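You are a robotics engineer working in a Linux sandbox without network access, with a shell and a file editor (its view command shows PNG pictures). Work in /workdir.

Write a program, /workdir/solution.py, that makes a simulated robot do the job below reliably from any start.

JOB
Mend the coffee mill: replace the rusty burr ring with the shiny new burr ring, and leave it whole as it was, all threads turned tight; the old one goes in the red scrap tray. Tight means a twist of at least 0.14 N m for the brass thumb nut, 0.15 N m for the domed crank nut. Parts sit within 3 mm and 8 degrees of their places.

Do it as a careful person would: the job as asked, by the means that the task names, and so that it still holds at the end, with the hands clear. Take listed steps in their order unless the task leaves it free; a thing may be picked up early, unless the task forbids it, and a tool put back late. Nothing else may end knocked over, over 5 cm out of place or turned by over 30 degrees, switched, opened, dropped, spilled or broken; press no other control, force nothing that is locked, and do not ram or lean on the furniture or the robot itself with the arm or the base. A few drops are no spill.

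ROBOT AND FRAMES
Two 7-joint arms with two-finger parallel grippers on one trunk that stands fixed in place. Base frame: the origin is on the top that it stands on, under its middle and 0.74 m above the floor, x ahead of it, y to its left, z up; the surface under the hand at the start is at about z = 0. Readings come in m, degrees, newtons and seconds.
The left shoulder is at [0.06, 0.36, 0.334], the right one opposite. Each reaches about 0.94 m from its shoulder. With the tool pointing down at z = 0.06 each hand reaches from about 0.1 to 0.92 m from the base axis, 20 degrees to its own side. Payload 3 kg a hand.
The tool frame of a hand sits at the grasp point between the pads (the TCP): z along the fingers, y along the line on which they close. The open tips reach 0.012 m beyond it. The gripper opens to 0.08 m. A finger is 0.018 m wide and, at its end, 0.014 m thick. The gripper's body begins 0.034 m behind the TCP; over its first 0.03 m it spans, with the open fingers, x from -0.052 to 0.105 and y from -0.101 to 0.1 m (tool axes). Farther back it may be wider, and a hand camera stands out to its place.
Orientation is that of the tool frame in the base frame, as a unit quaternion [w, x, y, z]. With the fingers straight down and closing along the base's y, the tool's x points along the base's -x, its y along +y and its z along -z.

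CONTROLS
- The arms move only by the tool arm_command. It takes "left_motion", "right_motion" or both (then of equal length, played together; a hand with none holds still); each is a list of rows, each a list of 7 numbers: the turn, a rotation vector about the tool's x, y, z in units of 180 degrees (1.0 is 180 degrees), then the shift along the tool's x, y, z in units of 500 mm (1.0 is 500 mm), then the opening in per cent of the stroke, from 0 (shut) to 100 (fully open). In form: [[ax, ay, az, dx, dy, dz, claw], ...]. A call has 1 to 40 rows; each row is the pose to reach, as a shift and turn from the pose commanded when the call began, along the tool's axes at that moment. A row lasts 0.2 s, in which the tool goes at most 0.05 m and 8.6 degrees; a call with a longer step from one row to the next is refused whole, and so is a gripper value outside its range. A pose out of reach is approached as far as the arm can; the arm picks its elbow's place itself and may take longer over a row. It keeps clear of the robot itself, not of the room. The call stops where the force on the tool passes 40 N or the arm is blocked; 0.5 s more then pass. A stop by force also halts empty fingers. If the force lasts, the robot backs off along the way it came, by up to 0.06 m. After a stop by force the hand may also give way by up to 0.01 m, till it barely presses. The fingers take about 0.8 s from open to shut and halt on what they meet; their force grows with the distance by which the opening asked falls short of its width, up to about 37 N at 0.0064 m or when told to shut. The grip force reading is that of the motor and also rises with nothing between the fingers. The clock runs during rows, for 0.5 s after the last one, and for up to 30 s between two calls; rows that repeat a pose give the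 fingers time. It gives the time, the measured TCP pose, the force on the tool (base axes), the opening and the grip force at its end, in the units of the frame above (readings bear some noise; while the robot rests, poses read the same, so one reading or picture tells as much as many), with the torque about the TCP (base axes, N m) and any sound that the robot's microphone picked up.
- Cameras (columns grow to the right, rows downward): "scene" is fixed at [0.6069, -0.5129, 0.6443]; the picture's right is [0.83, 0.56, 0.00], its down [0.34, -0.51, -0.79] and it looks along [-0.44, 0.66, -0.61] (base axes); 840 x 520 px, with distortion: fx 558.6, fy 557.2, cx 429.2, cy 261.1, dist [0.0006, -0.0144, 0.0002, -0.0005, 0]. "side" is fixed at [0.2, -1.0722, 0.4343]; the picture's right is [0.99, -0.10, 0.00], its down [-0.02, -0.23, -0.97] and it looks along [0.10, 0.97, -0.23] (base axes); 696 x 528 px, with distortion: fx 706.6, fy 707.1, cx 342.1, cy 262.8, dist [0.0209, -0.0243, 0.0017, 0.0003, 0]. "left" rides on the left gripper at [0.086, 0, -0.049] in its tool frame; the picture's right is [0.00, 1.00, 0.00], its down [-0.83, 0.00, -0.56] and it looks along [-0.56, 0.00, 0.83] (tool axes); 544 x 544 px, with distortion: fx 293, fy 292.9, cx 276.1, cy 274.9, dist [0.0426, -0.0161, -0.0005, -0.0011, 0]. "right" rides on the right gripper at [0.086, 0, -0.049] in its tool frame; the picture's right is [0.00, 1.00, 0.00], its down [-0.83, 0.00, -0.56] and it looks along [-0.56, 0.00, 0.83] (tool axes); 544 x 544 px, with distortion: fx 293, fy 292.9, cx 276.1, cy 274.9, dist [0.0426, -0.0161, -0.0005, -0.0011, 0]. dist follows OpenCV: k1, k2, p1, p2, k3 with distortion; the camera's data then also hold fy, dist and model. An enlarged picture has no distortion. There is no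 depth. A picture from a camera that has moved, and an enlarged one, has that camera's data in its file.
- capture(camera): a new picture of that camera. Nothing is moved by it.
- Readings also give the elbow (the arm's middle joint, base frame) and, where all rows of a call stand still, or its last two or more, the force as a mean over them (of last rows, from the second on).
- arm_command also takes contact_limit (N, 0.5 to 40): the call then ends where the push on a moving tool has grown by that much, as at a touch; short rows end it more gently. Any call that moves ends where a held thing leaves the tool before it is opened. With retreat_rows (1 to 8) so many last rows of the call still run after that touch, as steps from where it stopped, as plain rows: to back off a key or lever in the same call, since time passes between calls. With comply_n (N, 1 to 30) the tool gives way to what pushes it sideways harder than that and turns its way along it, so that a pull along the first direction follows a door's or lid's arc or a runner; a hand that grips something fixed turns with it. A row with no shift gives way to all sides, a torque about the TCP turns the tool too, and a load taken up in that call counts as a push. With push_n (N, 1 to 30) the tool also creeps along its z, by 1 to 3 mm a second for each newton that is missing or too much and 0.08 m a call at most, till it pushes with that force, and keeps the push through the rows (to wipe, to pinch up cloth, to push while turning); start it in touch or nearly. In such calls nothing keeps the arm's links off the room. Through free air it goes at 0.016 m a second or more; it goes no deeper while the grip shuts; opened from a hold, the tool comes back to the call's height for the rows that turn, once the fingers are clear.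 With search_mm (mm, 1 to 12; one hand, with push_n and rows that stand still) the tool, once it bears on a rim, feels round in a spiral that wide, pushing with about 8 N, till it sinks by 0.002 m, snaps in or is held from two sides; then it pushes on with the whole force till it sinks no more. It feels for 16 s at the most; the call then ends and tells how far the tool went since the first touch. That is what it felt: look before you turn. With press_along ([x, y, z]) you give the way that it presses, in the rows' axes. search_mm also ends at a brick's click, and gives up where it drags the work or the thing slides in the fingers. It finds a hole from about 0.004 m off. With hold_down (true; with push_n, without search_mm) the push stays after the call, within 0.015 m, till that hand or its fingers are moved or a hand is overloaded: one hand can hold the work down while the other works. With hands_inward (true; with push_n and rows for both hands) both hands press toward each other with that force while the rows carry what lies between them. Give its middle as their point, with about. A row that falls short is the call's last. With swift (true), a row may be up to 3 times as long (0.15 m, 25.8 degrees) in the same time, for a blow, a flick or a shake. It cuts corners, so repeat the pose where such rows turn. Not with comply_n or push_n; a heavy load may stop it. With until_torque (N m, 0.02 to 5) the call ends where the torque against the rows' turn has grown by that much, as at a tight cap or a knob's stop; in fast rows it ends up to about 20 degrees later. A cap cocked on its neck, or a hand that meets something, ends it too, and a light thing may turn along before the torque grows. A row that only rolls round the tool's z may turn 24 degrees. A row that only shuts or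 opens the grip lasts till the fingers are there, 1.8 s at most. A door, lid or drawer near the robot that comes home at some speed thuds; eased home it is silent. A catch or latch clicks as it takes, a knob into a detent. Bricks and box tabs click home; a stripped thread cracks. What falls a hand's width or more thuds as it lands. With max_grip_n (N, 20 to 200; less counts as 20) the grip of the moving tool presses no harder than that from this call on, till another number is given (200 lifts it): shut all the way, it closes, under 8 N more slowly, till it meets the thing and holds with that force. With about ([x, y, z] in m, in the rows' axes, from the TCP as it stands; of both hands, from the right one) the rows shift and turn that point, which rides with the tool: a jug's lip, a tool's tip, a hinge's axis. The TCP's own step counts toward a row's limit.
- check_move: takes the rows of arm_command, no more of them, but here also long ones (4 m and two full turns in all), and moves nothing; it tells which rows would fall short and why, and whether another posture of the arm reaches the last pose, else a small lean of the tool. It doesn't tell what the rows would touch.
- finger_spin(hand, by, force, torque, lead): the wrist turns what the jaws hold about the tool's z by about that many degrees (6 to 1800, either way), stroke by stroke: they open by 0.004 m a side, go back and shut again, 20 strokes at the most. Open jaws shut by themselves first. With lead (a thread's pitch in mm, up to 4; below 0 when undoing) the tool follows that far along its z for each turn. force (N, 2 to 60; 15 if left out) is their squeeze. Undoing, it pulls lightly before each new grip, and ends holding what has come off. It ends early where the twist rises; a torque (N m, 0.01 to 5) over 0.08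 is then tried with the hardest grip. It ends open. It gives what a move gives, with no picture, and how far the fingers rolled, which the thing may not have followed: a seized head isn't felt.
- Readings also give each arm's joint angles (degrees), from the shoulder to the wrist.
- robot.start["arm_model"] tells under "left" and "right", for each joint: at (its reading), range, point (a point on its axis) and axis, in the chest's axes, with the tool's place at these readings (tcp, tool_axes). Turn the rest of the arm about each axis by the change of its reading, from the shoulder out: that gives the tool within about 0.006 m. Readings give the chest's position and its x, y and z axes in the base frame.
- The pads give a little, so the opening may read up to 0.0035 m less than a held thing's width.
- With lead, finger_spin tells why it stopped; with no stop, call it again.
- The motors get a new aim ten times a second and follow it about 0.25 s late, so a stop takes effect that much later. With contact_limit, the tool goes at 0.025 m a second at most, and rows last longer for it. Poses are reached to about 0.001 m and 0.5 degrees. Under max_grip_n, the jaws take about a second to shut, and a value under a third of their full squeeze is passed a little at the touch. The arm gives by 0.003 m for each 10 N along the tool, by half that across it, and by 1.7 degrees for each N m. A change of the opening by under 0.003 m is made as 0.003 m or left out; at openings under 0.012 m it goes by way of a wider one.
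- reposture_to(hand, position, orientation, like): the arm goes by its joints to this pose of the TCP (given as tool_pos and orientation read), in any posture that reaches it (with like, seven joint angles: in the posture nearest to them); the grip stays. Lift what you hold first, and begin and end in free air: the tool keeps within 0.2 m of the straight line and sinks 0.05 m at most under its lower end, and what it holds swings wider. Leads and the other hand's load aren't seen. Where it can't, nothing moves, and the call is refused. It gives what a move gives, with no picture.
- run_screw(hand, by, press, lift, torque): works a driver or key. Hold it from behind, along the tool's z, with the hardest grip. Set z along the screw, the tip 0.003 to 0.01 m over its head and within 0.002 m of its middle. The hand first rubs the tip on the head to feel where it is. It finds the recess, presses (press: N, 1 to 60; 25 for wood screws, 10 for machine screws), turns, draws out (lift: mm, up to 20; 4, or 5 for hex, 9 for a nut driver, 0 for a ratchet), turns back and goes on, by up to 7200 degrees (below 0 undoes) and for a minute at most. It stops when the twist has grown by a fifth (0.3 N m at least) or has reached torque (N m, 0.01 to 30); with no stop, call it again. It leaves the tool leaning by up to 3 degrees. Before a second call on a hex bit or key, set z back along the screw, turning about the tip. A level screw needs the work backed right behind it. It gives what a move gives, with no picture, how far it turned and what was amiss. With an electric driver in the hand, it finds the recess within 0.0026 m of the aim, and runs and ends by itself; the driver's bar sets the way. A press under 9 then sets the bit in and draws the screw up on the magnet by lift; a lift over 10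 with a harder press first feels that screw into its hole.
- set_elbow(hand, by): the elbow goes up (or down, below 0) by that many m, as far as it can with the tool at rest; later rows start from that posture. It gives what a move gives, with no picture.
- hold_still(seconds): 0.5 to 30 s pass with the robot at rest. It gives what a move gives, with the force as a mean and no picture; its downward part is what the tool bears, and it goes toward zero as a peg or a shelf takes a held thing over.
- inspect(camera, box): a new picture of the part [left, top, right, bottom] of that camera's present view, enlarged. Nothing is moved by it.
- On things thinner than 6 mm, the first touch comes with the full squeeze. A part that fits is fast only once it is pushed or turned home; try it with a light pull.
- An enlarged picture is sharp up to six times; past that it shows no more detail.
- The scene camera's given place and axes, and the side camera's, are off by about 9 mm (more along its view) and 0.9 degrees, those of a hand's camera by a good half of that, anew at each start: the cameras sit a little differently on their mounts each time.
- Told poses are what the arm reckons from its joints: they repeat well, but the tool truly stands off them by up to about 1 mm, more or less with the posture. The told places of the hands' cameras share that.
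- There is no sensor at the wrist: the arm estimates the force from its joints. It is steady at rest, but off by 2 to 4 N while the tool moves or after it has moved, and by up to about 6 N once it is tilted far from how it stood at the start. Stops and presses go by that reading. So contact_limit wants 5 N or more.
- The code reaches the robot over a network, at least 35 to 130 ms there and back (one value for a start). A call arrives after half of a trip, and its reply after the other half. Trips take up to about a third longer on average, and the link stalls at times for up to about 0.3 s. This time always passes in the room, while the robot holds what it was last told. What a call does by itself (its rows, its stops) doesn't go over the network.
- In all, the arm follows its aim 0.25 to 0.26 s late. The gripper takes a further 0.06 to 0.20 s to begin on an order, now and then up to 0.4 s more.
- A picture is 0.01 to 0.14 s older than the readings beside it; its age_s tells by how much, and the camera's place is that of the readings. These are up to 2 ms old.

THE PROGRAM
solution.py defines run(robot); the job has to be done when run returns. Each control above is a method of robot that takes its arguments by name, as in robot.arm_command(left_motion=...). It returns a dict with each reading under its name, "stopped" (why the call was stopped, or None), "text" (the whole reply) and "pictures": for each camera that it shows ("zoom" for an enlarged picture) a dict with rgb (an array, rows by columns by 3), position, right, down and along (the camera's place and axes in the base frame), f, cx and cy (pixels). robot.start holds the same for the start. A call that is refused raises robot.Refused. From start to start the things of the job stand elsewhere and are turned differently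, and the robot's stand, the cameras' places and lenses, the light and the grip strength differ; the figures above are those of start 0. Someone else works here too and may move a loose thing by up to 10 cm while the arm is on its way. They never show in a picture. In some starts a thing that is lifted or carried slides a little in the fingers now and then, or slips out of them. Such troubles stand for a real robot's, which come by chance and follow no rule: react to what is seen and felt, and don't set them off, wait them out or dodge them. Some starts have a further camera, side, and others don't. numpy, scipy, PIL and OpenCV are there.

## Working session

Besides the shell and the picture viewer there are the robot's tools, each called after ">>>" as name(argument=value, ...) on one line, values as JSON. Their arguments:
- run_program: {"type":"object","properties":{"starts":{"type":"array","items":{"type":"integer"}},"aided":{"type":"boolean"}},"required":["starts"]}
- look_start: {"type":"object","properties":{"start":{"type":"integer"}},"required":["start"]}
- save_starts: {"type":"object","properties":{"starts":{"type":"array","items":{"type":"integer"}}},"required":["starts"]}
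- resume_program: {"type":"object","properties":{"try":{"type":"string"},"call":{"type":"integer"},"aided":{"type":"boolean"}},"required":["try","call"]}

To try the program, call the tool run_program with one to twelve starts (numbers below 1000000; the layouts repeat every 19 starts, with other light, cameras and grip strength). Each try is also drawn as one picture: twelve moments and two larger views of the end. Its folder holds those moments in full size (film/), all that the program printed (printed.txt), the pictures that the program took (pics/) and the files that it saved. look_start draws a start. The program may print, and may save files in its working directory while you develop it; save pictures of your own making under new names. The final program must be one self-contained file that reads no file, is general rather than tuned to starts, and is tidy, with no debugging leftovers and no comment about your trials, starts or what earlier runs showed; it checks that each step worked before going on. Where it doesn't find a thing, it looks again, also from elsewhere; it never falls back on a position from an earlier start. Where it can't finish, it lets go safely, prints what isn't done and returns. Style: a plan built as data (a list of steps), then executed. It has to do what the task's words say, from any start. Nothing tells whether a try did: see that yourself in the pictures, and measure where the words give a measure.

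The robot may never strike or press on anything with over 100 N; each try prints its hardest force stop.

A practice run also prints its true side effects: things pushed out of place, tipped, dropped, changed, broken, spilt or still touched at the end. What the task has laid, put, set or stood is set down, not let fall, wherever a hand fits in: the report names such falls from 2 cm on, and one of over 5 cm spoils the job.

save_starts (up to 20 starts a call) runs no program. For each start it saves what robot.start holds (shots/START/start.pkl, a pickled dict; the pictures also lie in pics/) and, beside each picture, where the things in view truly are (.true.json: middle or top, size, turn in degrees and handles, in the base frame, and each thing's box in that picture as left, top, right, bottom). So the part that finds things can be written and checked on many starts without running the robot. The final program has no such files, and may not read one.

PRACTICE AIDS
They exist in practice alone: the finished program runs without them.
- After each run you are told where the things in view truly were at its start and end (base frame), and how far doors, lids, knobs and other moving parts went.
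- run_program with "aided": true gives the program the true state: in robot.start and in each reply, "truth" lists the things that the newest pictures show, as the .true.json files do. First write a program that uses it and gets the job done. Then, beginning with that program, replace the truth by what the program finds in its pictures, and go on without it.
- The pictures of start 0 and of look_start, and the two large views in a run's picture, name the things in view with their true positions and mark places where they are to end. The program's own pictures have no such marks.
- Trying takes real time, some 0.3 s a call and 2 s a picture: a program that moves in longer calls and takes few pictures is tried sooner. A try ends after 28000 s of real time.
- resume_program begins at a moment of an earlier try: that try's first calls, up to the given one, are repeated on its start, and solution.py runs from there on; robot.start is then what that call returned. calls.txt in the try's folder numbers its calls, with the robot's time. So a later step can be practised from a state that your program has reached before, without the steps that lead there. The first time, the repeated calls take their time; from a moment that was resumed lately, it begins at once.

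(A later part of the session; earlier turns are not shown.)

```bash
cd /workdir; cat dev/a8_*.py
```

```text
# ---------------------------------------------------------------- moving about and looking

TRAVEL_HEIGHT, OVERVIEW_HEIGHT, HOVER = 0.26, 0.46, 0.06
OVERVIEW_PLACES = [vec(0.27, -0.15), vec(0.27, 0.19), vec(0.42, 0.0), vec(0.2, 0.03), vec(0.4, 0.36), vec(0.42, -0.36)]
READY = [0, -15, 0, 105, 0, 90, 0]
GOOD_COLOUR, GOOD_MATCH = 0.7, 0.33
ROUND_ON_TABLE = ON_TABLE * [1, 1, 1, 1, 1, 0]

# inside: the part in the tool's frame; seen: the same as the last picture showed it
Load = namedtuple('Load', 'part grip inside seen')


class Worker:
    """The working arm with its camera: it gets about the table and keeps the scene up to date."""

    def __init__(self, robot):
        self.arm, self.idle = self.right, self.left = Arm(robot, 'right'), Arm(robot, 'left')
        self.scene, self.planner = Scene(), Planner(self.arm.chain)
        self.load, self.way_out = None, []
        self.overviews, self.bare = [], np.zeros(PLAN_GRID.shape[:2], bool)

    @property
    def load_shape(self):
        return self.load.part.kind.shape.placed(self.load.inside) if self.load else Shape()

    def balls(self, width=None):
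        return hand_balls(self.arm.width if width is None else width, self.load_shape)

    def stow_idle_arm(self):
        """Folds the idle arm up and turns it away from the mill."""
        idle, mill = self.idle, self.scene.mill.pose
        away = abs(bearing(idle.chain.shoulder - mill.p)) if mill else 140
        idle.fold([-np.clip(away, 100, 160), 25, 0, 50, 0, 95, 0])
        self.planner.mind(idle.chain, idle.joints)

    def use(self, arm):
        """Makes an arm the working one."""
        if arm is not self.arm:
            self.rise(0.4)
            self.arm.fold(READY)
            self.arm, self.idle, self.planner = arm, self.arm, Planner(arm.chain)
            self.stow_idle_arm()
            arm.fold(READY)
        if arm.mount is NOMINAL_MOUNT:
            self.calibrate()

    def rise(self, height=TRAVEL_HEIGHT):
        """Backs out the way the hand came, and goes up to a height."""
        arm = self.arm
        while self.way_out:
            step = self.way_out[-1] - arm.aim.p
            if step[2] > 0.002:
                arm.insist(arm.go(arm.aim.shifted(step if np.hypot(*step[:2]) > 0.02 else step * UP)) or arm.stopped == 'out of reach')
            self.way_out.pop()
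        if arm.aim.p[2] < height - 0.002:
            arm.insist(arm.go(arm.aim.at_height(height)) or arm.stopped == 'out of reach')

    def ease_wrist(self):
        """Rolls the hand away from the ends of its range."""
        arm = self.arm
        back = np.degrees(arm.chain.limits[6].mean() - arm.joints[6]) * (arm.chain.axes[6] @ arm.chain.tcp.R[:, 2])
        arm.go(arm.aim @ Pose(0 * UP, turn('z', np.clip(back, -30, 30))))

    def travel(self, route):
        """Goes up, over the things and to the first pose of a route."""
        arm, chain, things = self.arm, self.arm.chain, self.scene.bulk()
        self.rise()
        detours = []
        for aside, height in product((0, 0.08), TRAVEL_HEIGHT + np.array([0, 0.06, 0.12, 0.18])):
            over = route.path[0].at_height(max(height, route.path[0].p[2])).shifted(aside * heading(-50))
            start, up = chain.solve(arm.aim.at_height(max(height, arm.aim.p[2])), arm.joints[None])
            goal, reached = chain.solve(over, route.posture[None])
            if up[0] and reached[0]:
                room = self.planner.swing_room(start[0], goal[0], self.balls(), things)
                detours.append((-min(room, 0.03), len(detours), height, over, goal[0]))
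        for _, _, height, over, posture in sorted(detours):
            self.rise(height)
            if arm.swing(over, posture):
                arm.insist(not arm.stopped)
                return arm.go(route.path[0]) or arm.insist(arm.stopped == 'out of reach')
        self.rise(min(arm.aim.p[2] + 0.04, OVERVIEW_HEIGHT))
        self.ease_wrist()
        return False

    def begin(self, options, width=None, spared=()):
        """Brings the tool to the start of the best of some paths; the hand may come close to the spared things."""
        for _ in range(8):
            routes = self.planner.routes(options, self.balls(width), self.scene.bulk(), self.scene.bulk(*spared))
            if not routes:
                break
            path = routes[0].path
            if self.travel(routes[0]) and self.arm.reaches(path):
                self.way_out = [pose.p for pose in path[:np.argmin([pose.p[2] for pose in path])]]
                return routes[0]
            options = [option for option in options if option[1] is not path]
        raise Trouble('the hand finds no way there')

    def go_over(self, place):
        """Holds the camera high over a place, looking down."""
        self.begin([(0.004 * abs(yaw - 10) + 0.46 - height + 2 * short,
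                     [tool(vec(*place[:2], height) + (0.06 - short) * heading(yaw), yaw, 22 - 140 * short)], None)
                    for yaw in range(-80, 131, 30) for height in (OVERVIEW_HEIGHT, 0.38) for short in (0, 0.15)])
        self.arm.insist(self.arm.go(self.arm.aim, None if self.load else FULL_OPENING))

    def in_the_way(self, thing=None):
        """All that may hide a thing."""
        return self.scene.bulk(thing) + self.planner.body + self.planner.own_pedestal

    def look_at(self, thing, pose=None):
        return self.arm.look((pose or self.scene.pose(thing)).out(thing.middle), 1.7 * thing.radius + 0.03, self.load_shape)

    def best_match(self, thing, views, guesses, reach):
        shape, others = self.scene.shape(thing), self.in_the_way(thing)
        freedom = ON_TABLE if thing.kind.period else ROUND_ON_TABLE
        pose, _ = max((match(views, shape, guess, freedom, reach, others) for guess in guesses), key=lambda found: found[1])
        return match(views, shape, pose, freedom, 0.002, others)

    def guesses(self, thing):
        """Places in the overviews that have a thing's colours."""
        period = 0 if thing.radius < 0.04 else thing.kind.period
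        found = colour_search(self.overviews, thing.kind.colours, period, self.in_the_way(thing))
        return [guess for score, guess in found if score > GOOD_COLOUR]

    def identify(self, thing, guess):
        """Looks closely at a place and notes the thing's pose if it is there."""
        self.go_over(guess.p)
        period = thing.kind.period or 360
        spins = range(0, period, 20) if thing.kind.period and thing.radius < 0.04 else range(0, 360, period)
        if thing.met and thing.radius > 0.04:
            spins = [thing.pose.yaw - guess.yaw + wrap(guess.yaw - thing.pose.yaw, period)]
        pose, support = self.best_match(thing, [self.look_at(thing, guess)], [guess.spun(spin) for spin in spins], 0.007)
        if support > GOOD_MATCH:
            thing.pose, thing.known, thing.met = pose, True, True
        return thing.known

    def find(self, thing, afresh=True):
        """Searches for a thing: over the place where it last was, then from other places."""
        thing.known = False
        if afresh:
            self.overviews = []
        if thing.met and self.identify(thing, thing.pose):
            return
        for place in [None] * (not afresh) + ([thing.pose.p] if thing.pose else []) + OVERVIEW_PLACES:
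            if place is not None:
                self.go_over(place)
                self.overviews.append(self.arm.look(load=self.load_shape))
            if any(self.identify(thing, guess) for guess in self.guesses(thing)):
                return
        raise Trouble(f'the {thing.name} was not found')

    def views_from(self, poses, thing):
        views = []
        for pose in poses:
            self.arm.insist(self.arm.go(pose, rest=1))
            views.append(self.look_at(thing))
        return views

    def measure(self, thing, poses):
        """Looks at a thing from some poses and notes where exactly it is; it has to be about where it was believed."""
        views = self.views_from(poses, thing)
        pose, support = self.best_match(thing, views, [thing.pose], 0.005)
        if support < GOOD_MATCH + 0.2:
            shifted = [thing.pose.shifted(0.007 * heading(way)).spun(spin) for way in range(0, 360, 90) for spin in (-6, 6)]
            pose, support = self.best_match(thing, views, [pose] + shifted, 0.007)
        thing.known = support > GOOD_MATCH
        if not thing.known:
            raise Trouble(f'the {thing.name} is not where it was')
        moved = level_gap(pose.p, thing.pose.p) > 0.008 or pose.angle_to(thing.pose) > 12
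        thing.pose = pose
        if moved:
            raise Trouble(f'the {thing.name} has moved')

    def calibrate(self):
        """Finds how the camera sits on the hand from three views of the whole mill."""
        arm, mill, views = self.arm, self.scene.mill, []
        facing = bearing(mill.pose.p - arm.chain.shoulder)
        route = self.begin([(0.002 * abs(first + 30) + 0.01 * (70 - step) + 2 * (height - 0.24),
                             [tool(mill.pose.p + height * UP, facing + first + i * step) for i in range(3)], None)
                            for first in range(-90, 61, 30) for step in (70, 50) for height in (0.24, 0.29)])
        for pose in route.path:
            arm.insist(arm.go(pose, rest=1))
            views.append(arm.look(mill.pose.p + 0.12 * UP, 0.23))
        for shift in [0 * UP] + [reach * heading(way) for reach in (0.008, 0.016) for way in range(0, 360, 60)]:
            fits = []
            for spin in range(0, 360, 90):
                pose = mill.pose.shifted(shift).spun(spin)
                for view in views:
                    view.mount = NOMINAL_MOUNT
                for reach in (0.024, 0.012, 0.004):
                    pose, support = match(views, self.scene.shape(mill), pose, ON_TABLE, reach, mount_play=MOUNT_PLAY)
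                fits.append((support, pose, views[0].mount))
            support, pose, mount = max(fits, key=lambda fit: fit[0])
            if support > 0.55:
                mill.pose, arm.mount = pose if arm is self.right else mill.pose, mount
                return
        raise Trouble('the camera could not be set up on the mill')

    def survey(self):
        """Puts the left arm away, finds the things and sets up the camera."""
        scene = self.scene
        if not self.overviews:
            self.idle.go(self.idle.aim.raised(0.06))
            self.rise(0.44)
            self.stow_idle_arm()
        self.overviews, scene.mill.met = [], False
        for place in OVERVIEW_PLACES:
            self.go_over(place)
            self.overviews.append(self.arm.look())
            for thing in (scene.mill, scene.leaflet):
                thing.pose = (self.guesses(thing) or [None])[0]
            if len(self.overviews) > 1 and scene.mill.pose and scene.leaflet.pose:
                break
        self.find(scene.mill, afresh=False)
        self.stow_idle_arm()
        self.calibrate()
        for view in self.overviews:
            view.mount = self.arm.mount
            bare = (colour_maps(view)['bare'] > 0.5) & ~covered(view, view.hand)
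            pixels = view.pixels(np.dstack([PLAN_GRID, np.zeros(self.bare.shape)])).astype(np.float32)
            self.bare |= cv2.remap(bare.astype(np.uint8), pixels, None, cv2.INTER_NEAREST) > 0
        scene.leaflet.pose = (self.guesses(scene.leaflet) or [scene.leaflet.pose])[0]
        self.find(scene.tray, afresh=False)
        self.find(scene.things['new burr ring'], afresh=False)
```

```bash
cd /workdir; cat dev/a9_*.py
```

```text
# ---------------------------------------------------------------- handling the parts

# (drawback, turn of the hand for a second look) and (drawback, sideways shift at the top of the way in)
SIDE_LOOKS = ((0, 60), (0.02, -60), (0.3, 0))
SLANTS = [(1 + reach, reach * heading(way)) for reach in (0.09, 0.18) for way in range(0, 360, 45)]
OVER_SPINDLE = 0.2
STROKE_GAP, APPROACH_GAP = 0.009, 0.018
TABLE_MIDDLE = vec(0.33, -0.02)
SQUARE = 2.5
TWIST_MARGIN = 1.3
AWKWARD = 0.3
# For a part in the fingers: how far a picture may shift and tip it, and how much of that is taken for noise
JUST_GRIPPED = np.array([[0.002, 0.0005, 0.001, 0.01, 0.15, 0.03], [0.0015, 1, 0.002, 1, 0.025, 1]])
CARRIED = np.array([[0, 0.0005, 0.004, 0.01, 0.15, 0.03], [0, 1, 0, 1, 0.04, 1]])
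ON_SEAT = np.array([0.001, 0.001, 0.004, 0.05, 0.05, 0.2])

# How the hand meets a seat: the part's pose there, its grip, the poses to look from and the sweep of a stroke
Visit = namedtuple('Visit', 'seat grip looks sweep')


def upright(pose):
    return pose.tilt > 170


def table_options(place, spins, grips):
    """Ways to a part that stands, or is to stand, at a place on the table; the choice is (spin, grip, looks)."""
    options = []
    for spin, grip in product(spins, grips):
        down = place.spun(spin) @ grip.hold
        top, hover = down.at_height(TRAVEL_HEIGHT), down.raised(HOVER)
        for drawback, side in SIDE_LOOKS if upright(down) else [(0.1, 0)]:
            looks = [hover.spun(side)] * bool(side) + [hover]
            options.append((drawback + grip.drawback, [top.spun(side), *looks, down, top], (spin, grip, looks)))
        options += [(drawback + grip.drawback, [top.shifted(slant), hover, down], (spin, grip, [hover])) for drawback, slant in SLANTS]
    return options


def above_seat(part, down):
    """The tool pose over `down` at which a part is clear of the mill."""
    return down.at_height(max(OVER_SPINDLE, down.p[2] + part.kind.entry + 0.01))


class Mender(Worker):
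    """Takes parts off the mill and puts them back. Each action goes on from whatever state the part is in."""

    def mill_options(self, part, grips, undoing):
        """Ways to a part's seat; the choice is a visit with the seat in the mill's frame."""
        mill, thread, options = self.scene.mill.pose, part.kind.thread, []
        turns = [(spin, 0) for spin in part.kind.spins]
        if thread:
            turns = [(low, high - low) if undoing else (high, low - high) for low, high in thread.sectors]
        widest = max(abs(sweep) for _, sweep in turns) or 1
        for (spin, sweep), grip in product(turns, grips):
            down = mill @ part.seat.spun(spin).raised(thread.floor if thread else 0) @ grip.hold
            top, over = above_seat(part, down), Pose(mill.p + TRAVEL_HEIGHT * UP, down.R)
            way_out = [pose.spun(sweep) for pose in [down] + [top, over] * undoing]
            for drawback, side in SIDE_LOOKS if upright(down) else [(0, 0)]:
                looks = [over.spun(side)] * bool(side) + [over]
                options.append((drawback + grip.drawback + 0.9 * bool(sweep) * (1 - abs(sweep) / widest),
                                [*looks, top, down, *way_out],
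                                Visit(part.seat.spun(spin), grip, looks, sweep)))
        return options

    def visit(self, part, grips, undoing):
        """Measures where the mill is, and goes over a part's seat."""
        mill = self.scene.mill
        if not mill.known:
            self.find(mill)
        visit = self.begin(self.mill_options(part, grips, undoing), grips[0].width, [mill]).choice
        self.measure(mill, visit.looks)
        visit = visit._replace(seat=mill.pose @ visit.seat)
        if self.load:
            self.check_load()
        hold = self.load.inside.inv() if self.load else visit.grip.hold
        self.arm.insist(self.arm.go(above_seat(part, visit.seat @ hold)))
        return visit

    # ---- the fingers

    def close_on(self, part, grip, pose):
        """Goes down round a part that has this pose and shuts the fingers on it."""
        arm, down = self.arm, pose @ grip.hold
        opening = grip.width + (STROKE_GAP if part.fitted and part.kind.thread else APPROACH_GAP)
        arm.insist(arm.go(down.at_height(max(arm.aim.p[2], down.p[2])), opening))
        arm.insist(arm.go(down.raised(min(HOVER, arm.aim.p[2] - down.p[2]))))
        arm.insist(arm.go(down, shift=0.005, rest=1, contact_limit=12))
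        arm.insist(arm.grip(0))
        if abs(arm.width - grip.width) > 0.003:
            raise Trouble(f'the fingers missed the {part.name}')

    def take_up(self, part, grip, pose):
        """Notes that the part, which has this pose, is now in the fingers."""
        inside = Pose((self.arm.pose.inv() @ pose).p * [1, 0, 1], grip.hold.inv().R)
        inside.p[1] = grip.hold.inv().p[1]
        part.fitted, part.rise, self.load = False, 0.0, Load(part, grip, inside, inside)
        part.pose = None
        self.check_load(JUST_GRIPPED)

    def check_load(self, play=CARRIED):
        """Looks at the held part, and allows for how it has slid or tipped in the fingers."""
        arm, (part, grip, inside, seen), (freedom, noise) = self.arm, self.load, play
        if abs(arm.width - grip.width) > 0.003:
            raise Trouble(f'the {part.name} is not held as it was')
        view = arm.look((arm.pose @ inside).out(part.middle), 1.7 * part.radius + 0.03)
        pivot = standing(view.tool.p, bearing(view.tool.R[:, 1]) - 90)
        level = pivot.inv() @ view.tool
        shape, things = part.kind.shape.placed(level @ seen), self.scene.bulk()
        starts = [pivot.nudged([0, 0, -sunk, 0, tip, 0])
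                  for sunk in np.arange(-0.001, 0.016, 0.002) for tip in ((-0.09, 0, 0.09) if part.radius > 0.04 else (0,))]
        found, support = max((match([view], shape, start, freedom, 0.003, things) for start in starts),
                             key=lambda fit: fit[1] - 8 * abs(fit[0].p[2] - pivot.p[2]))
        change = pivot.inv() @ found
        if support > GOOD_MATCH:
            twist = np.r_[change.p, rotvec(change.R)]
            sure = Pose(0 * UP).nudged(twist - np.clip(twist, -noise, noise))
            self.load = Load(part, grip, level.inv() @ sure @ level @ inside, level.inv() @ change @ level @ seen)

    def shortfall(self, pose):
        """How far above a pose the held part stands."""
        return (self.arm.pose @ self.load.inside).p[2] - pose.p[2]

    def lower(self, pose):
        """Lowers the held part slowly to a pose, or till it bears on something."""
        arm, goal = self.arm, (pose @ self.load.inside.inv()).raised(-0.001)
        for limit in (9, 12):
            arm.go(goal, shift=0.0018, rest=1, contact_limit=limit)
            self.insist_on_load()
            if not arm.stopped or self.shortfall(pose) < 0.0015 or arm.force[2] > 7:
                break

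    def insist_on_load(self):
        if abs(self.arm.width - self.load.grip.width) > 0.003:
            raise Trouble(f'the {self.load.part.name} has left the fingers')

    def let_go(self, gap=0.014):
        part, grip, inside, _ = self.load
        pose, self.load = self.arm.pose @ inside, None
        part.pose, part.known, part.met = standing(pose.p, pose.yaw), True, True
        self.arm.grip(grip.width + gap)

    # ---- threads

    def stroke(self, nut, now, start, steps):
        """Rows that open the fingers, go back to start, shut, and turn the nut by these steps."""
        gap, begin = nut.kind.grips[0].width + STROKE_GAP, start.raised(nut.lift)
        nut.rise = float(np.clip(nut.rise + PITCH * sum(steps) / 360, 0, THREAD_LENGTH))
        return ([(pose, gap) for pose in [now] + between(now, begin, ROW_SHIFT, ROW_ROLL)] +
                [(begin.spun(angle), 0) for angle in np.cumsum([0] + steps)])

    def spin(self, nut, start, sweep, turns):
        """Turns a free-running nut, stroke by stroke, and ends holding it."""
        arm, count = self.arm, int(np.ceil(abs(sweep) / ROW_ROLL))
        strokes, per_call = int(np.ceil(360 * turns / abs(sweep))), MAX_ROWS // (2 * count + 3)
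        for first in range(0, strokes, per_call):
            rows = []
            for _ in range(min(per_call, strokes - first)):
                rows += self.stroke(nut, rows[-1][0] if rows else arm.aim, start, [sweep / count] * count + [0])
            arm.insist(arm.play(rows))
            if abs(arm.width - nut.kind.grips[0].width) > 0.003:
                raise Trouble(f'the fingers lost the {nut.name}')

    def unscrew(self, nut, start, sweep):
        """Undoes a nut till a light pull lifts it."""
        arm = self.arm
        for turns in [(THREAD_LENGTH - nut.rise) / PITCH + 0.6] + [0.7] * 4:
            self.spin(nut, start, sweep, turns)
            held = arm.aim
            arm.insist(arm.go(held.raised(0.004), shift=0.001, rest=2))
            if arm.sag > -0.002 and arm.force[2] > -7:
                return arm.insist(arm.go(held, rest=1))
            arm.insist(arm.go(held, shift=0.002))
        raise Trouble(f'the {nut.name} does not come off')

    def tighten(self, nut, start, sweep):
        """Two slow strokes at the full squeeze, in which the pads slip once the nut is tight."""
        for _ in range(2):
            self.arm.insist(self.arm.play(self.stroke(nut, self.arm.aim, start, [-4.0] * int(min(abs(sweep), 44) / 4))))

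    def screw_down(self, nut, start, sweep):
        """Runs a nut down its thread and tightens it till it withstands more than the twist that is asked for."""
        arm = self.arm
        self.spin(nut, start, sweep, max(nut.rise / PITCH - 0.1, 0))
        for _ in range(12):
            self.tighten(nut, start, sweep)
            middle = start.raised(nut.lift).spun(np.clip(sweep / 2, -22, 0))
            arm.insist(arm.grip(nut.kind.grips[0].width + STROKE_GAP) and arm.go(middle))
            if arm.resists(TWIST_MARGIN * nut.kind.thread.twist):
                arm.insist(arm.go(middle))
                self.tighten(nut, start, sweep)
                return arm.insist(arm.grip(nut.kind.grips[0].width + STROKE_GAP))
            arm.insist(arm.go(middle))
        raise Trouble(f'the {nut.name} does not get tight')

    # ---- taking and placing

    def take_off(self, part):
        arm = self.arm
        seat, grip, _, sweep = self.visit(part, [grip for grip in part.kind.grips if grip.fits], True)
        self.close_on(part, grip, seat.raised(part.lift))
        if part.kind.thread:
            self.unscrew(part, seat @ grip.hold, sweep)
        self.take_up(part, grip, seat.spun(sweep).raised(part.rise))
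        arm.insist(arm.go(arm.aim.raised(0.016), shift=0.002, contact_limit=14))
        arm.insist(arm.go(arm.aim.at_height(above_seat(part, seat @ grip.hold).p[2]), shift=0.008))

    def usable_grips(self, part):
        """The grips in which a part can be brought to its seat, each with its drawback there."""
        scene, grips = self.scene, []
        for grip in [grip for grip in part.kind.grips if grip.fits]:
            routes = self.planner.routes(self.mill_options(part, [grip], False), hand_balls(grip.width),
                                         scene.bulk(part), scene.bulk(part, scene.mill))
            grips += [grip._replace(drawback=min(2 - route.merit, 0.7)) for route in routes[:1]]
        return grips

    def pick_up(self, part, grips):
        if not part.known:
            self.find(part)
        if not grips:
            raise Trouble(f'there is no grip for the {part.name}')
        spin, grip, looks = self.begin(table_options(part.pose, part.kind.spins, grips), grips[0].width + APPROACH_GAP, [part]).choice
        self.arm.insist(self.arm.grip(grip.width + APPROACH_GAP))
        self.measure(part, looks)
        self.close_on(part, grip, part.pose.spun(spin))
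        self.take_up(part, grip, part.pose.spun(spin))
        self.arm.insist(self.arm.go(self.arm.aim.raised(0.03), shift=0.01))

    def fetch(self, part):
        """Has the left hand bring a part to the middle of the table if the right one can hardly get at it."""
        if not part.known:
            self.find(part)
        grips, scene = part.kind.grips, self.scene
        routes = self.planner.routes(table_options(part.pose, part.kind.spins, grips), hand_balls(grips[0].width + APPROACH_GAP),
                                     scene.bulk(), scene.bulk(part))
        if part.fetches < 2 and not (routes and routes[0].merit > AWKWARD):
            part.fetches += 1
            self.use(self.left)
            self.pick_up(part, [grip._replace(drawback=0) for grip in grips])
            self.take_over()

    def take_over(self):
        """Makes the right arm the working one; what the left one holds is set down first."""
        if self.arm is self.left:
            if self.load:
                self.park()
            self.use(self.right)

    def free_places(self, part):
        """Places on the bare table, handy for the arm and away from other things, best first."""
        scene, cells = self.scene, np.dstack([PLAN_GRID, np.full(self.bare.shape, 0.015)])[::3, ::3]
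        room = cv2.distanceTransform(self.bare.astype(np.uint8), cv2.DIST_L2, 5)[::3, ::3] * CELL
        room = np.minimum(room, (self.planner.body + self.planner.own_pedestal + BACK_WALL).distance(cells) - 0.08)
        for thing in scene.loose:
            margin = 0.05 if thing in (scene.mill, scene.leaflet) or thing.kind is RING_KIND else 0.01
            room = np.minimum(room, solid(thing.pose.out(thing.kind.shape.corners)).distance(cells) - margin)
        hopper = scene.things['hopper']
        for kept in self.free_places(hopper)[:1] if hopper.fitted and part is not hopper else []:
            room = np.minimum(room, np.linalg.norm(cells - kept, axis=2) - hopper.radius - 0.01)
        reach = np.linalg.norm((cells - self.right.chain.shoulder)[..., :2], axis=2)
        merit = (np.minimum(room - part.radius, 0.035) - 0.25 * np.maximum(np.abs(reach - 0.53) - 0.11, 0) -
                 0.06 * np.linalg.norm(cells - TABLE_MIDDLE, axis=2) - (room < part.radius - 0.02))
        places = []
        while len(places) < 8 and merit.max() > -0.5:
            places.append(cells[np.unravel_index(merit.argmax(), merit.shape)] * [1, 1, 0])
            merit[np.linalg.norm(cells - places[-1], axis=2) < 0.05] = -1
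        return places

    def set_down(self, options):
        """Stands the held part at the best of some (drawback, path, place) options."""
        arm, part = self.arm, self.load.part
        place = self.begin(options, self.load.grip.width + 0.014).choice
        self.check_load()
        goal = place @ self.load.inside.inv()
        arm.insist(arm.go(goal.raised(HOVER)))
        if arm.go(goal.raised(0.018), shift=0.005, contact_limit=10):
            self.lower(place.raised(0.001))
        if self.shortfall(place) > 0.003:
            self.check_load()
            self.lower(place.raised(0.001))
        if self.shortfall(place) > 0.006:
            self.bare &= np.linalg.norm(PLAN_GRID - place.p[:2], axis=2) > 0.02
            raise Trouble(f'something is in the way under the {part.name}')
        self.let_go()
        part.pose = part.pose.at_height(place.p[2])
        self.measure(part, [arm.aim.raised(HOVER)])

    def placings(self, places, step=0.05):
        """Options for standing the held part with its middle at one of these points, each a step worse than the last."""
        part, options = self.load.part, []
        for (rank, point), yaw in product(enumerate(places), range(0, 360, 30)):
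            place = standing(point - turn('z', yaw) @ part.middle * [1, 1, 0], yaw)
            down = place @ self.load.inside.inv()
            handy = abs(wrap(down.yaw + 180 - bearing(point - self.arm.chain.shoulder) - 30))
            options += [(drawback + step * rank + 0.001 * handy,
                         [down.at_height(TRAVEL_HEIGHT).shifted(slant), down.raised(HOVER), down.raised(0.003)], place)
                        for drawback, slant in [(0, 0 * UP)] + SLANTS * (rank == 0)]
        return options

    def park(self):
        """Stands the held part on the table where it can be taken again in a grip that fits the mill."""
        part, grip = self.load.part, self.load.grip
        options = self.placings(self.free_places(part))
        if not grip.fits and self.arm is self.right:
            things, grip = self.scene.bulk(), min(self.usable_grips(part), key=lambda grip: grip.drawback, default=grip)
            options = [(drawback + 2 - route.merit, path, place) for drawback, path, place in options if drawback < 0.4
                       for route in self.planner.routes([option for option in table_options(place, part.kind.spins, [grip]) if option[0] < 1],
                                                        hand_balls(grip.width + APPROACH_GAP), things, things)[:1]]
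        self.set_down(options)

    def insert(self, part):
        """Lowers the held part onto its seat, or a nut onto the start of its thread, and lets go of it."""
        arm = self.arm
        visit = self.visit(part, [self.load.grip], False)
        rise = THREAD_LENGTH if part.kind.thread else 0
        rest = visit.seat.raised(rise)
        goal = rest @ self.load.inside.inv()
        arm.insist(arm.go(goal.raised(part.kind.entry - rise), shift=0.02))
        self.lower(rest)
        for attempt in range(4):
            if self.shortfall(rest) > 0.0015:
                arm.go(arm.aim, rest=4)
                self.check_load()
            if self.shortfall(rest) < part.kind.play:
                self.let_go(STROKE_GAP if part.kind.thread else 0.016)
                part.fitted, part.rise = True, rise
                return visit._replace(seat=visit.seat.shifted((part.pose.p - rest.p) * [1, 1, 0] * bool(attempt)))
            if attempt < 3:
                arm.feel_in()
        arm.insist(arm.go(arm.aim.at_height(goal.p[2] + part.kind.entry + 0.01), shift=0.003, contact_limit=14))
        self.park()
        raise Trouble(f'the {part.name} does not go home')

    def misfit(self, part, looks):
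        """Looks at a part on the mill and gives its pose against its seat, or None if it is not there."""
        scene, mill = self.scene, self.scene.mill
        self.rise()
        views = self.views_from(looks, mill)
        mill.pose, _ = self.best_match(mill, views, [mill.pose], 0.006)
        seat, others = mill.pose @ part.seat, scene.shape(mill, part).placed(mill.pose)
        views.append(self.look_at(part))
        freedom = ON_SEAT * [1, 1, 1, 1, 1, bool(part.kind.period)]
        starts = [seat.raised(rise).spun(spin) for rise in (0, 0.004, 0.008, 0.014)
                  for spin in ((-10, -5, 0, 5, 10) if part.kind is CRANK_KIND else (0,))]
        pose, support = max((match(views, part.kind.shape, start, freedom, 0.003, others) for start in starts), key=lambda fit: fit[1])
        return seat.inv() @ pose if support > GOOD_MATCH else None

    def confirm(self, part, looks):
        """Makes sure by pictures that a part sits in its place on the mill."""
        misfit = self.misfit(part, looks)
        if not misfit:
            part.fitted, part.known, part.pose = False, False, self.scene.mill.pose
            raise Trouble(f'the {part.name} is not on its seat')
        if misfit.p[2] > 0.0045 or misfit.tilt > 7:
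            part.rise = max(misfit.p[2], 0.001)
            raise Trouble(f'the {part.name} is not right down')
        return misfit

    # ---- the steps of the plan

    def lay_aside(self, part):
        if part.fitted:
            self.take_off(part)
        if self.load:
            self.park()
        elif not part.known:
            self.find(part)

    def in_tray(self, part):
        return (np.abs(self.scene.tray.pose.into(part.pose.p)[:2]) < [0.05, 0.035]).all()

    def scrap(self, part):
        tray = self.scene.tray
        if part.fitted:
            self.take_off(part)
        elif not self.load:
            self.find(tray)
            self.find(part)
            if self.in_tray(part):
                return
            self.fetch(part)
            self.pick_up(part, part.kind.grips)
        self.find(tray)
        self.set_down(self.placings([tray.pose.out(vec(x, 0, TRAY_FLOOR)) for x in (0, 0.02, -0.02)], 0.6))

    def refit(self, part):
        arm, thread = self.arm, part.kind.thread
        if part.fitted and not thread:
            if part.rise:
                self.take_off(part)
            else:
                return self.confirm(part, self.begin(self.mill_options(part, self.usable_grips(part), False)).choice.looks)
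        if part.fitted:
            visit = self.visit(part, part.kind.grips, False)
            self.close_on(part, visit.grip, visit.seat.raised(part.lift))
        else:
            for _ in range(3):
                if self.load and self.load.grip.fits:
                    break
                if self.load:
                    self.park()
                self.fetch(part)
                self.pick_up(part, self.usable_grips(part) + [grip for grip in part.kind.grips if not grip.fits])
            visit = self.insert(part)
        if thread:
            start = visit.seat @ visit.grip.hold
            arm.insist(arm.go(start.raised(part.lift)))
            self.screw_down(part, start, visit.sweep)
            arm.insist(arm.go(start.raised(part.lift)))
        self.confirm(part, visit.looks[::-1])

    def square_up(self, crank, lead=0.0):
        """Turns the crank by its knob to the middle of its play on the spindle, or `lead` degrees past that."""
        arm, mill, options = self.arm, self.scene.mill, []
        for grip, (drawback, side) in product(KNOB_GRIPS, SIDE_LOOKS):
            down = mill.pose @ crank.seat @ grip.hold
            looks = [Pose(mill.pose.p + TRAVEL_HEIGHT * UP, down.R).spun(spin) for spin in (side, 0)]
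            options.append((drawback + grip.drawback, [*looks, down.at_height(TRAVEL_HEIGHT), down], (grip, looks)))
        grip, looks = self.begin(options, grip.width + APPROACH_GAP, [mill]).choice
        for _ in range(3):
            yaw = self.confirm(crank, looks).yaw
            if abs(yaw - lead) < SQUARE:
                return
            self.close_on(crank, grip, mill.pose @ crank.seat.spun(yaw))
            arm.insist(arm.go(mill.pose @ crank.seat.spun(lead) @ grip.hold, shift=0.001, rest=2))
            arm.insist(arm.grip(grip.width + APPROACH_GAP))
        raise Trouble(f'the {crank.name} does not stay square')

    def recover(self):
        """After a trouble: finds out whether the fingers still hold their load, and gets the hand up."""
        arm, load, low = self.arm, self.load, self.arm.pose.p[2] < 0.13
        if load:
            arm.grip(0)
            if abs(arm.width - load.grip.width) > 0.003:
                self.let_go()
                load.part.pose, load.part.known = load.part.pose.at_height(0), False
        else:
            arm.grip(arm.width + STROKE_GAP)
        near = [thing for thing in self.scene.loose if low and thing.met and level_gap(thing.pose.p, arm.pose.p) < 0.15]
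        arm.go(arm.aim.raised(0.02), shift=0.004)
        with suppress(Trouble):
            self.rise()
        for thing in near:
            with suppress(Trouble):
                self.find(thing)

    def withdraw(self):
        """Sets down what the fingers hold and lifts the hand clear."""
        for _ in range(2):
            try:
                if self.load:
                    self.park()
            except Trouble:
                self.recover()
        with suppress(Trouble):
            self.rise(0.36)


# ---------------------------------------------------------------- the plan

PLAN = [
    ('find the things', Mender.survey, None),
    ('take off the', Mender.lay_aside, 'domed nut'),
    ('take off the', Mender.lay_aside, 'crank'),
    ('take off the', Mender.lay_aside, 'first thumb nut'),
    ('take off the', Mender.lay_aside, 'second thumb nut'),
    ('take off the', Mender.lay_aside, 'hopper'),
    ('scrap the', Mender.scrap, 'rusty burr ring'),
    ('fit the', Mender.refit, 'new burr ring'),
    ('fit the', Mender.refit, 'hopper'),
    ('screw on the', Mender.refit, 'first thumb nut'),
    ('screw on the', Mender.refit, 'second thumb nut'),
    ('fit the', Mender.refit, 'crank'),
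    ('screw on the', Mender.refit, 'domed nut'),
    ('turn back the', partial(Mender.square_up, lead=3), 'crank'),
    ('tighten the', Mender.refit, 'domed nut'),
    ('square up the', Mender.square_up, 'crank'),
    ('check on the', Mender.scrap, 'rusty burr ring'),
]
ATTEMPTS = 5


def run(robot):
    mender = Mender(robot)
    for index, (words, action, name) in enumerate(PLAN):
        for _ in range(ATTEMPTS):
            try:
                mender.take_over()
                action(mender, *[mender.scene.things[name]] if name else [])
                break
            except (Trouble, robot.Refused) as trouble:
                print(f'{words} {name or ""}: {trouble}')
                mender.recover()
        else:
            mender.withdraw()
            print('Not done:', '; '.join(f'{words} {name or ""}' for words, _, name in PLAN[index:]))
            return
    mender.withdraw()
    print('The mill is mended.')
```

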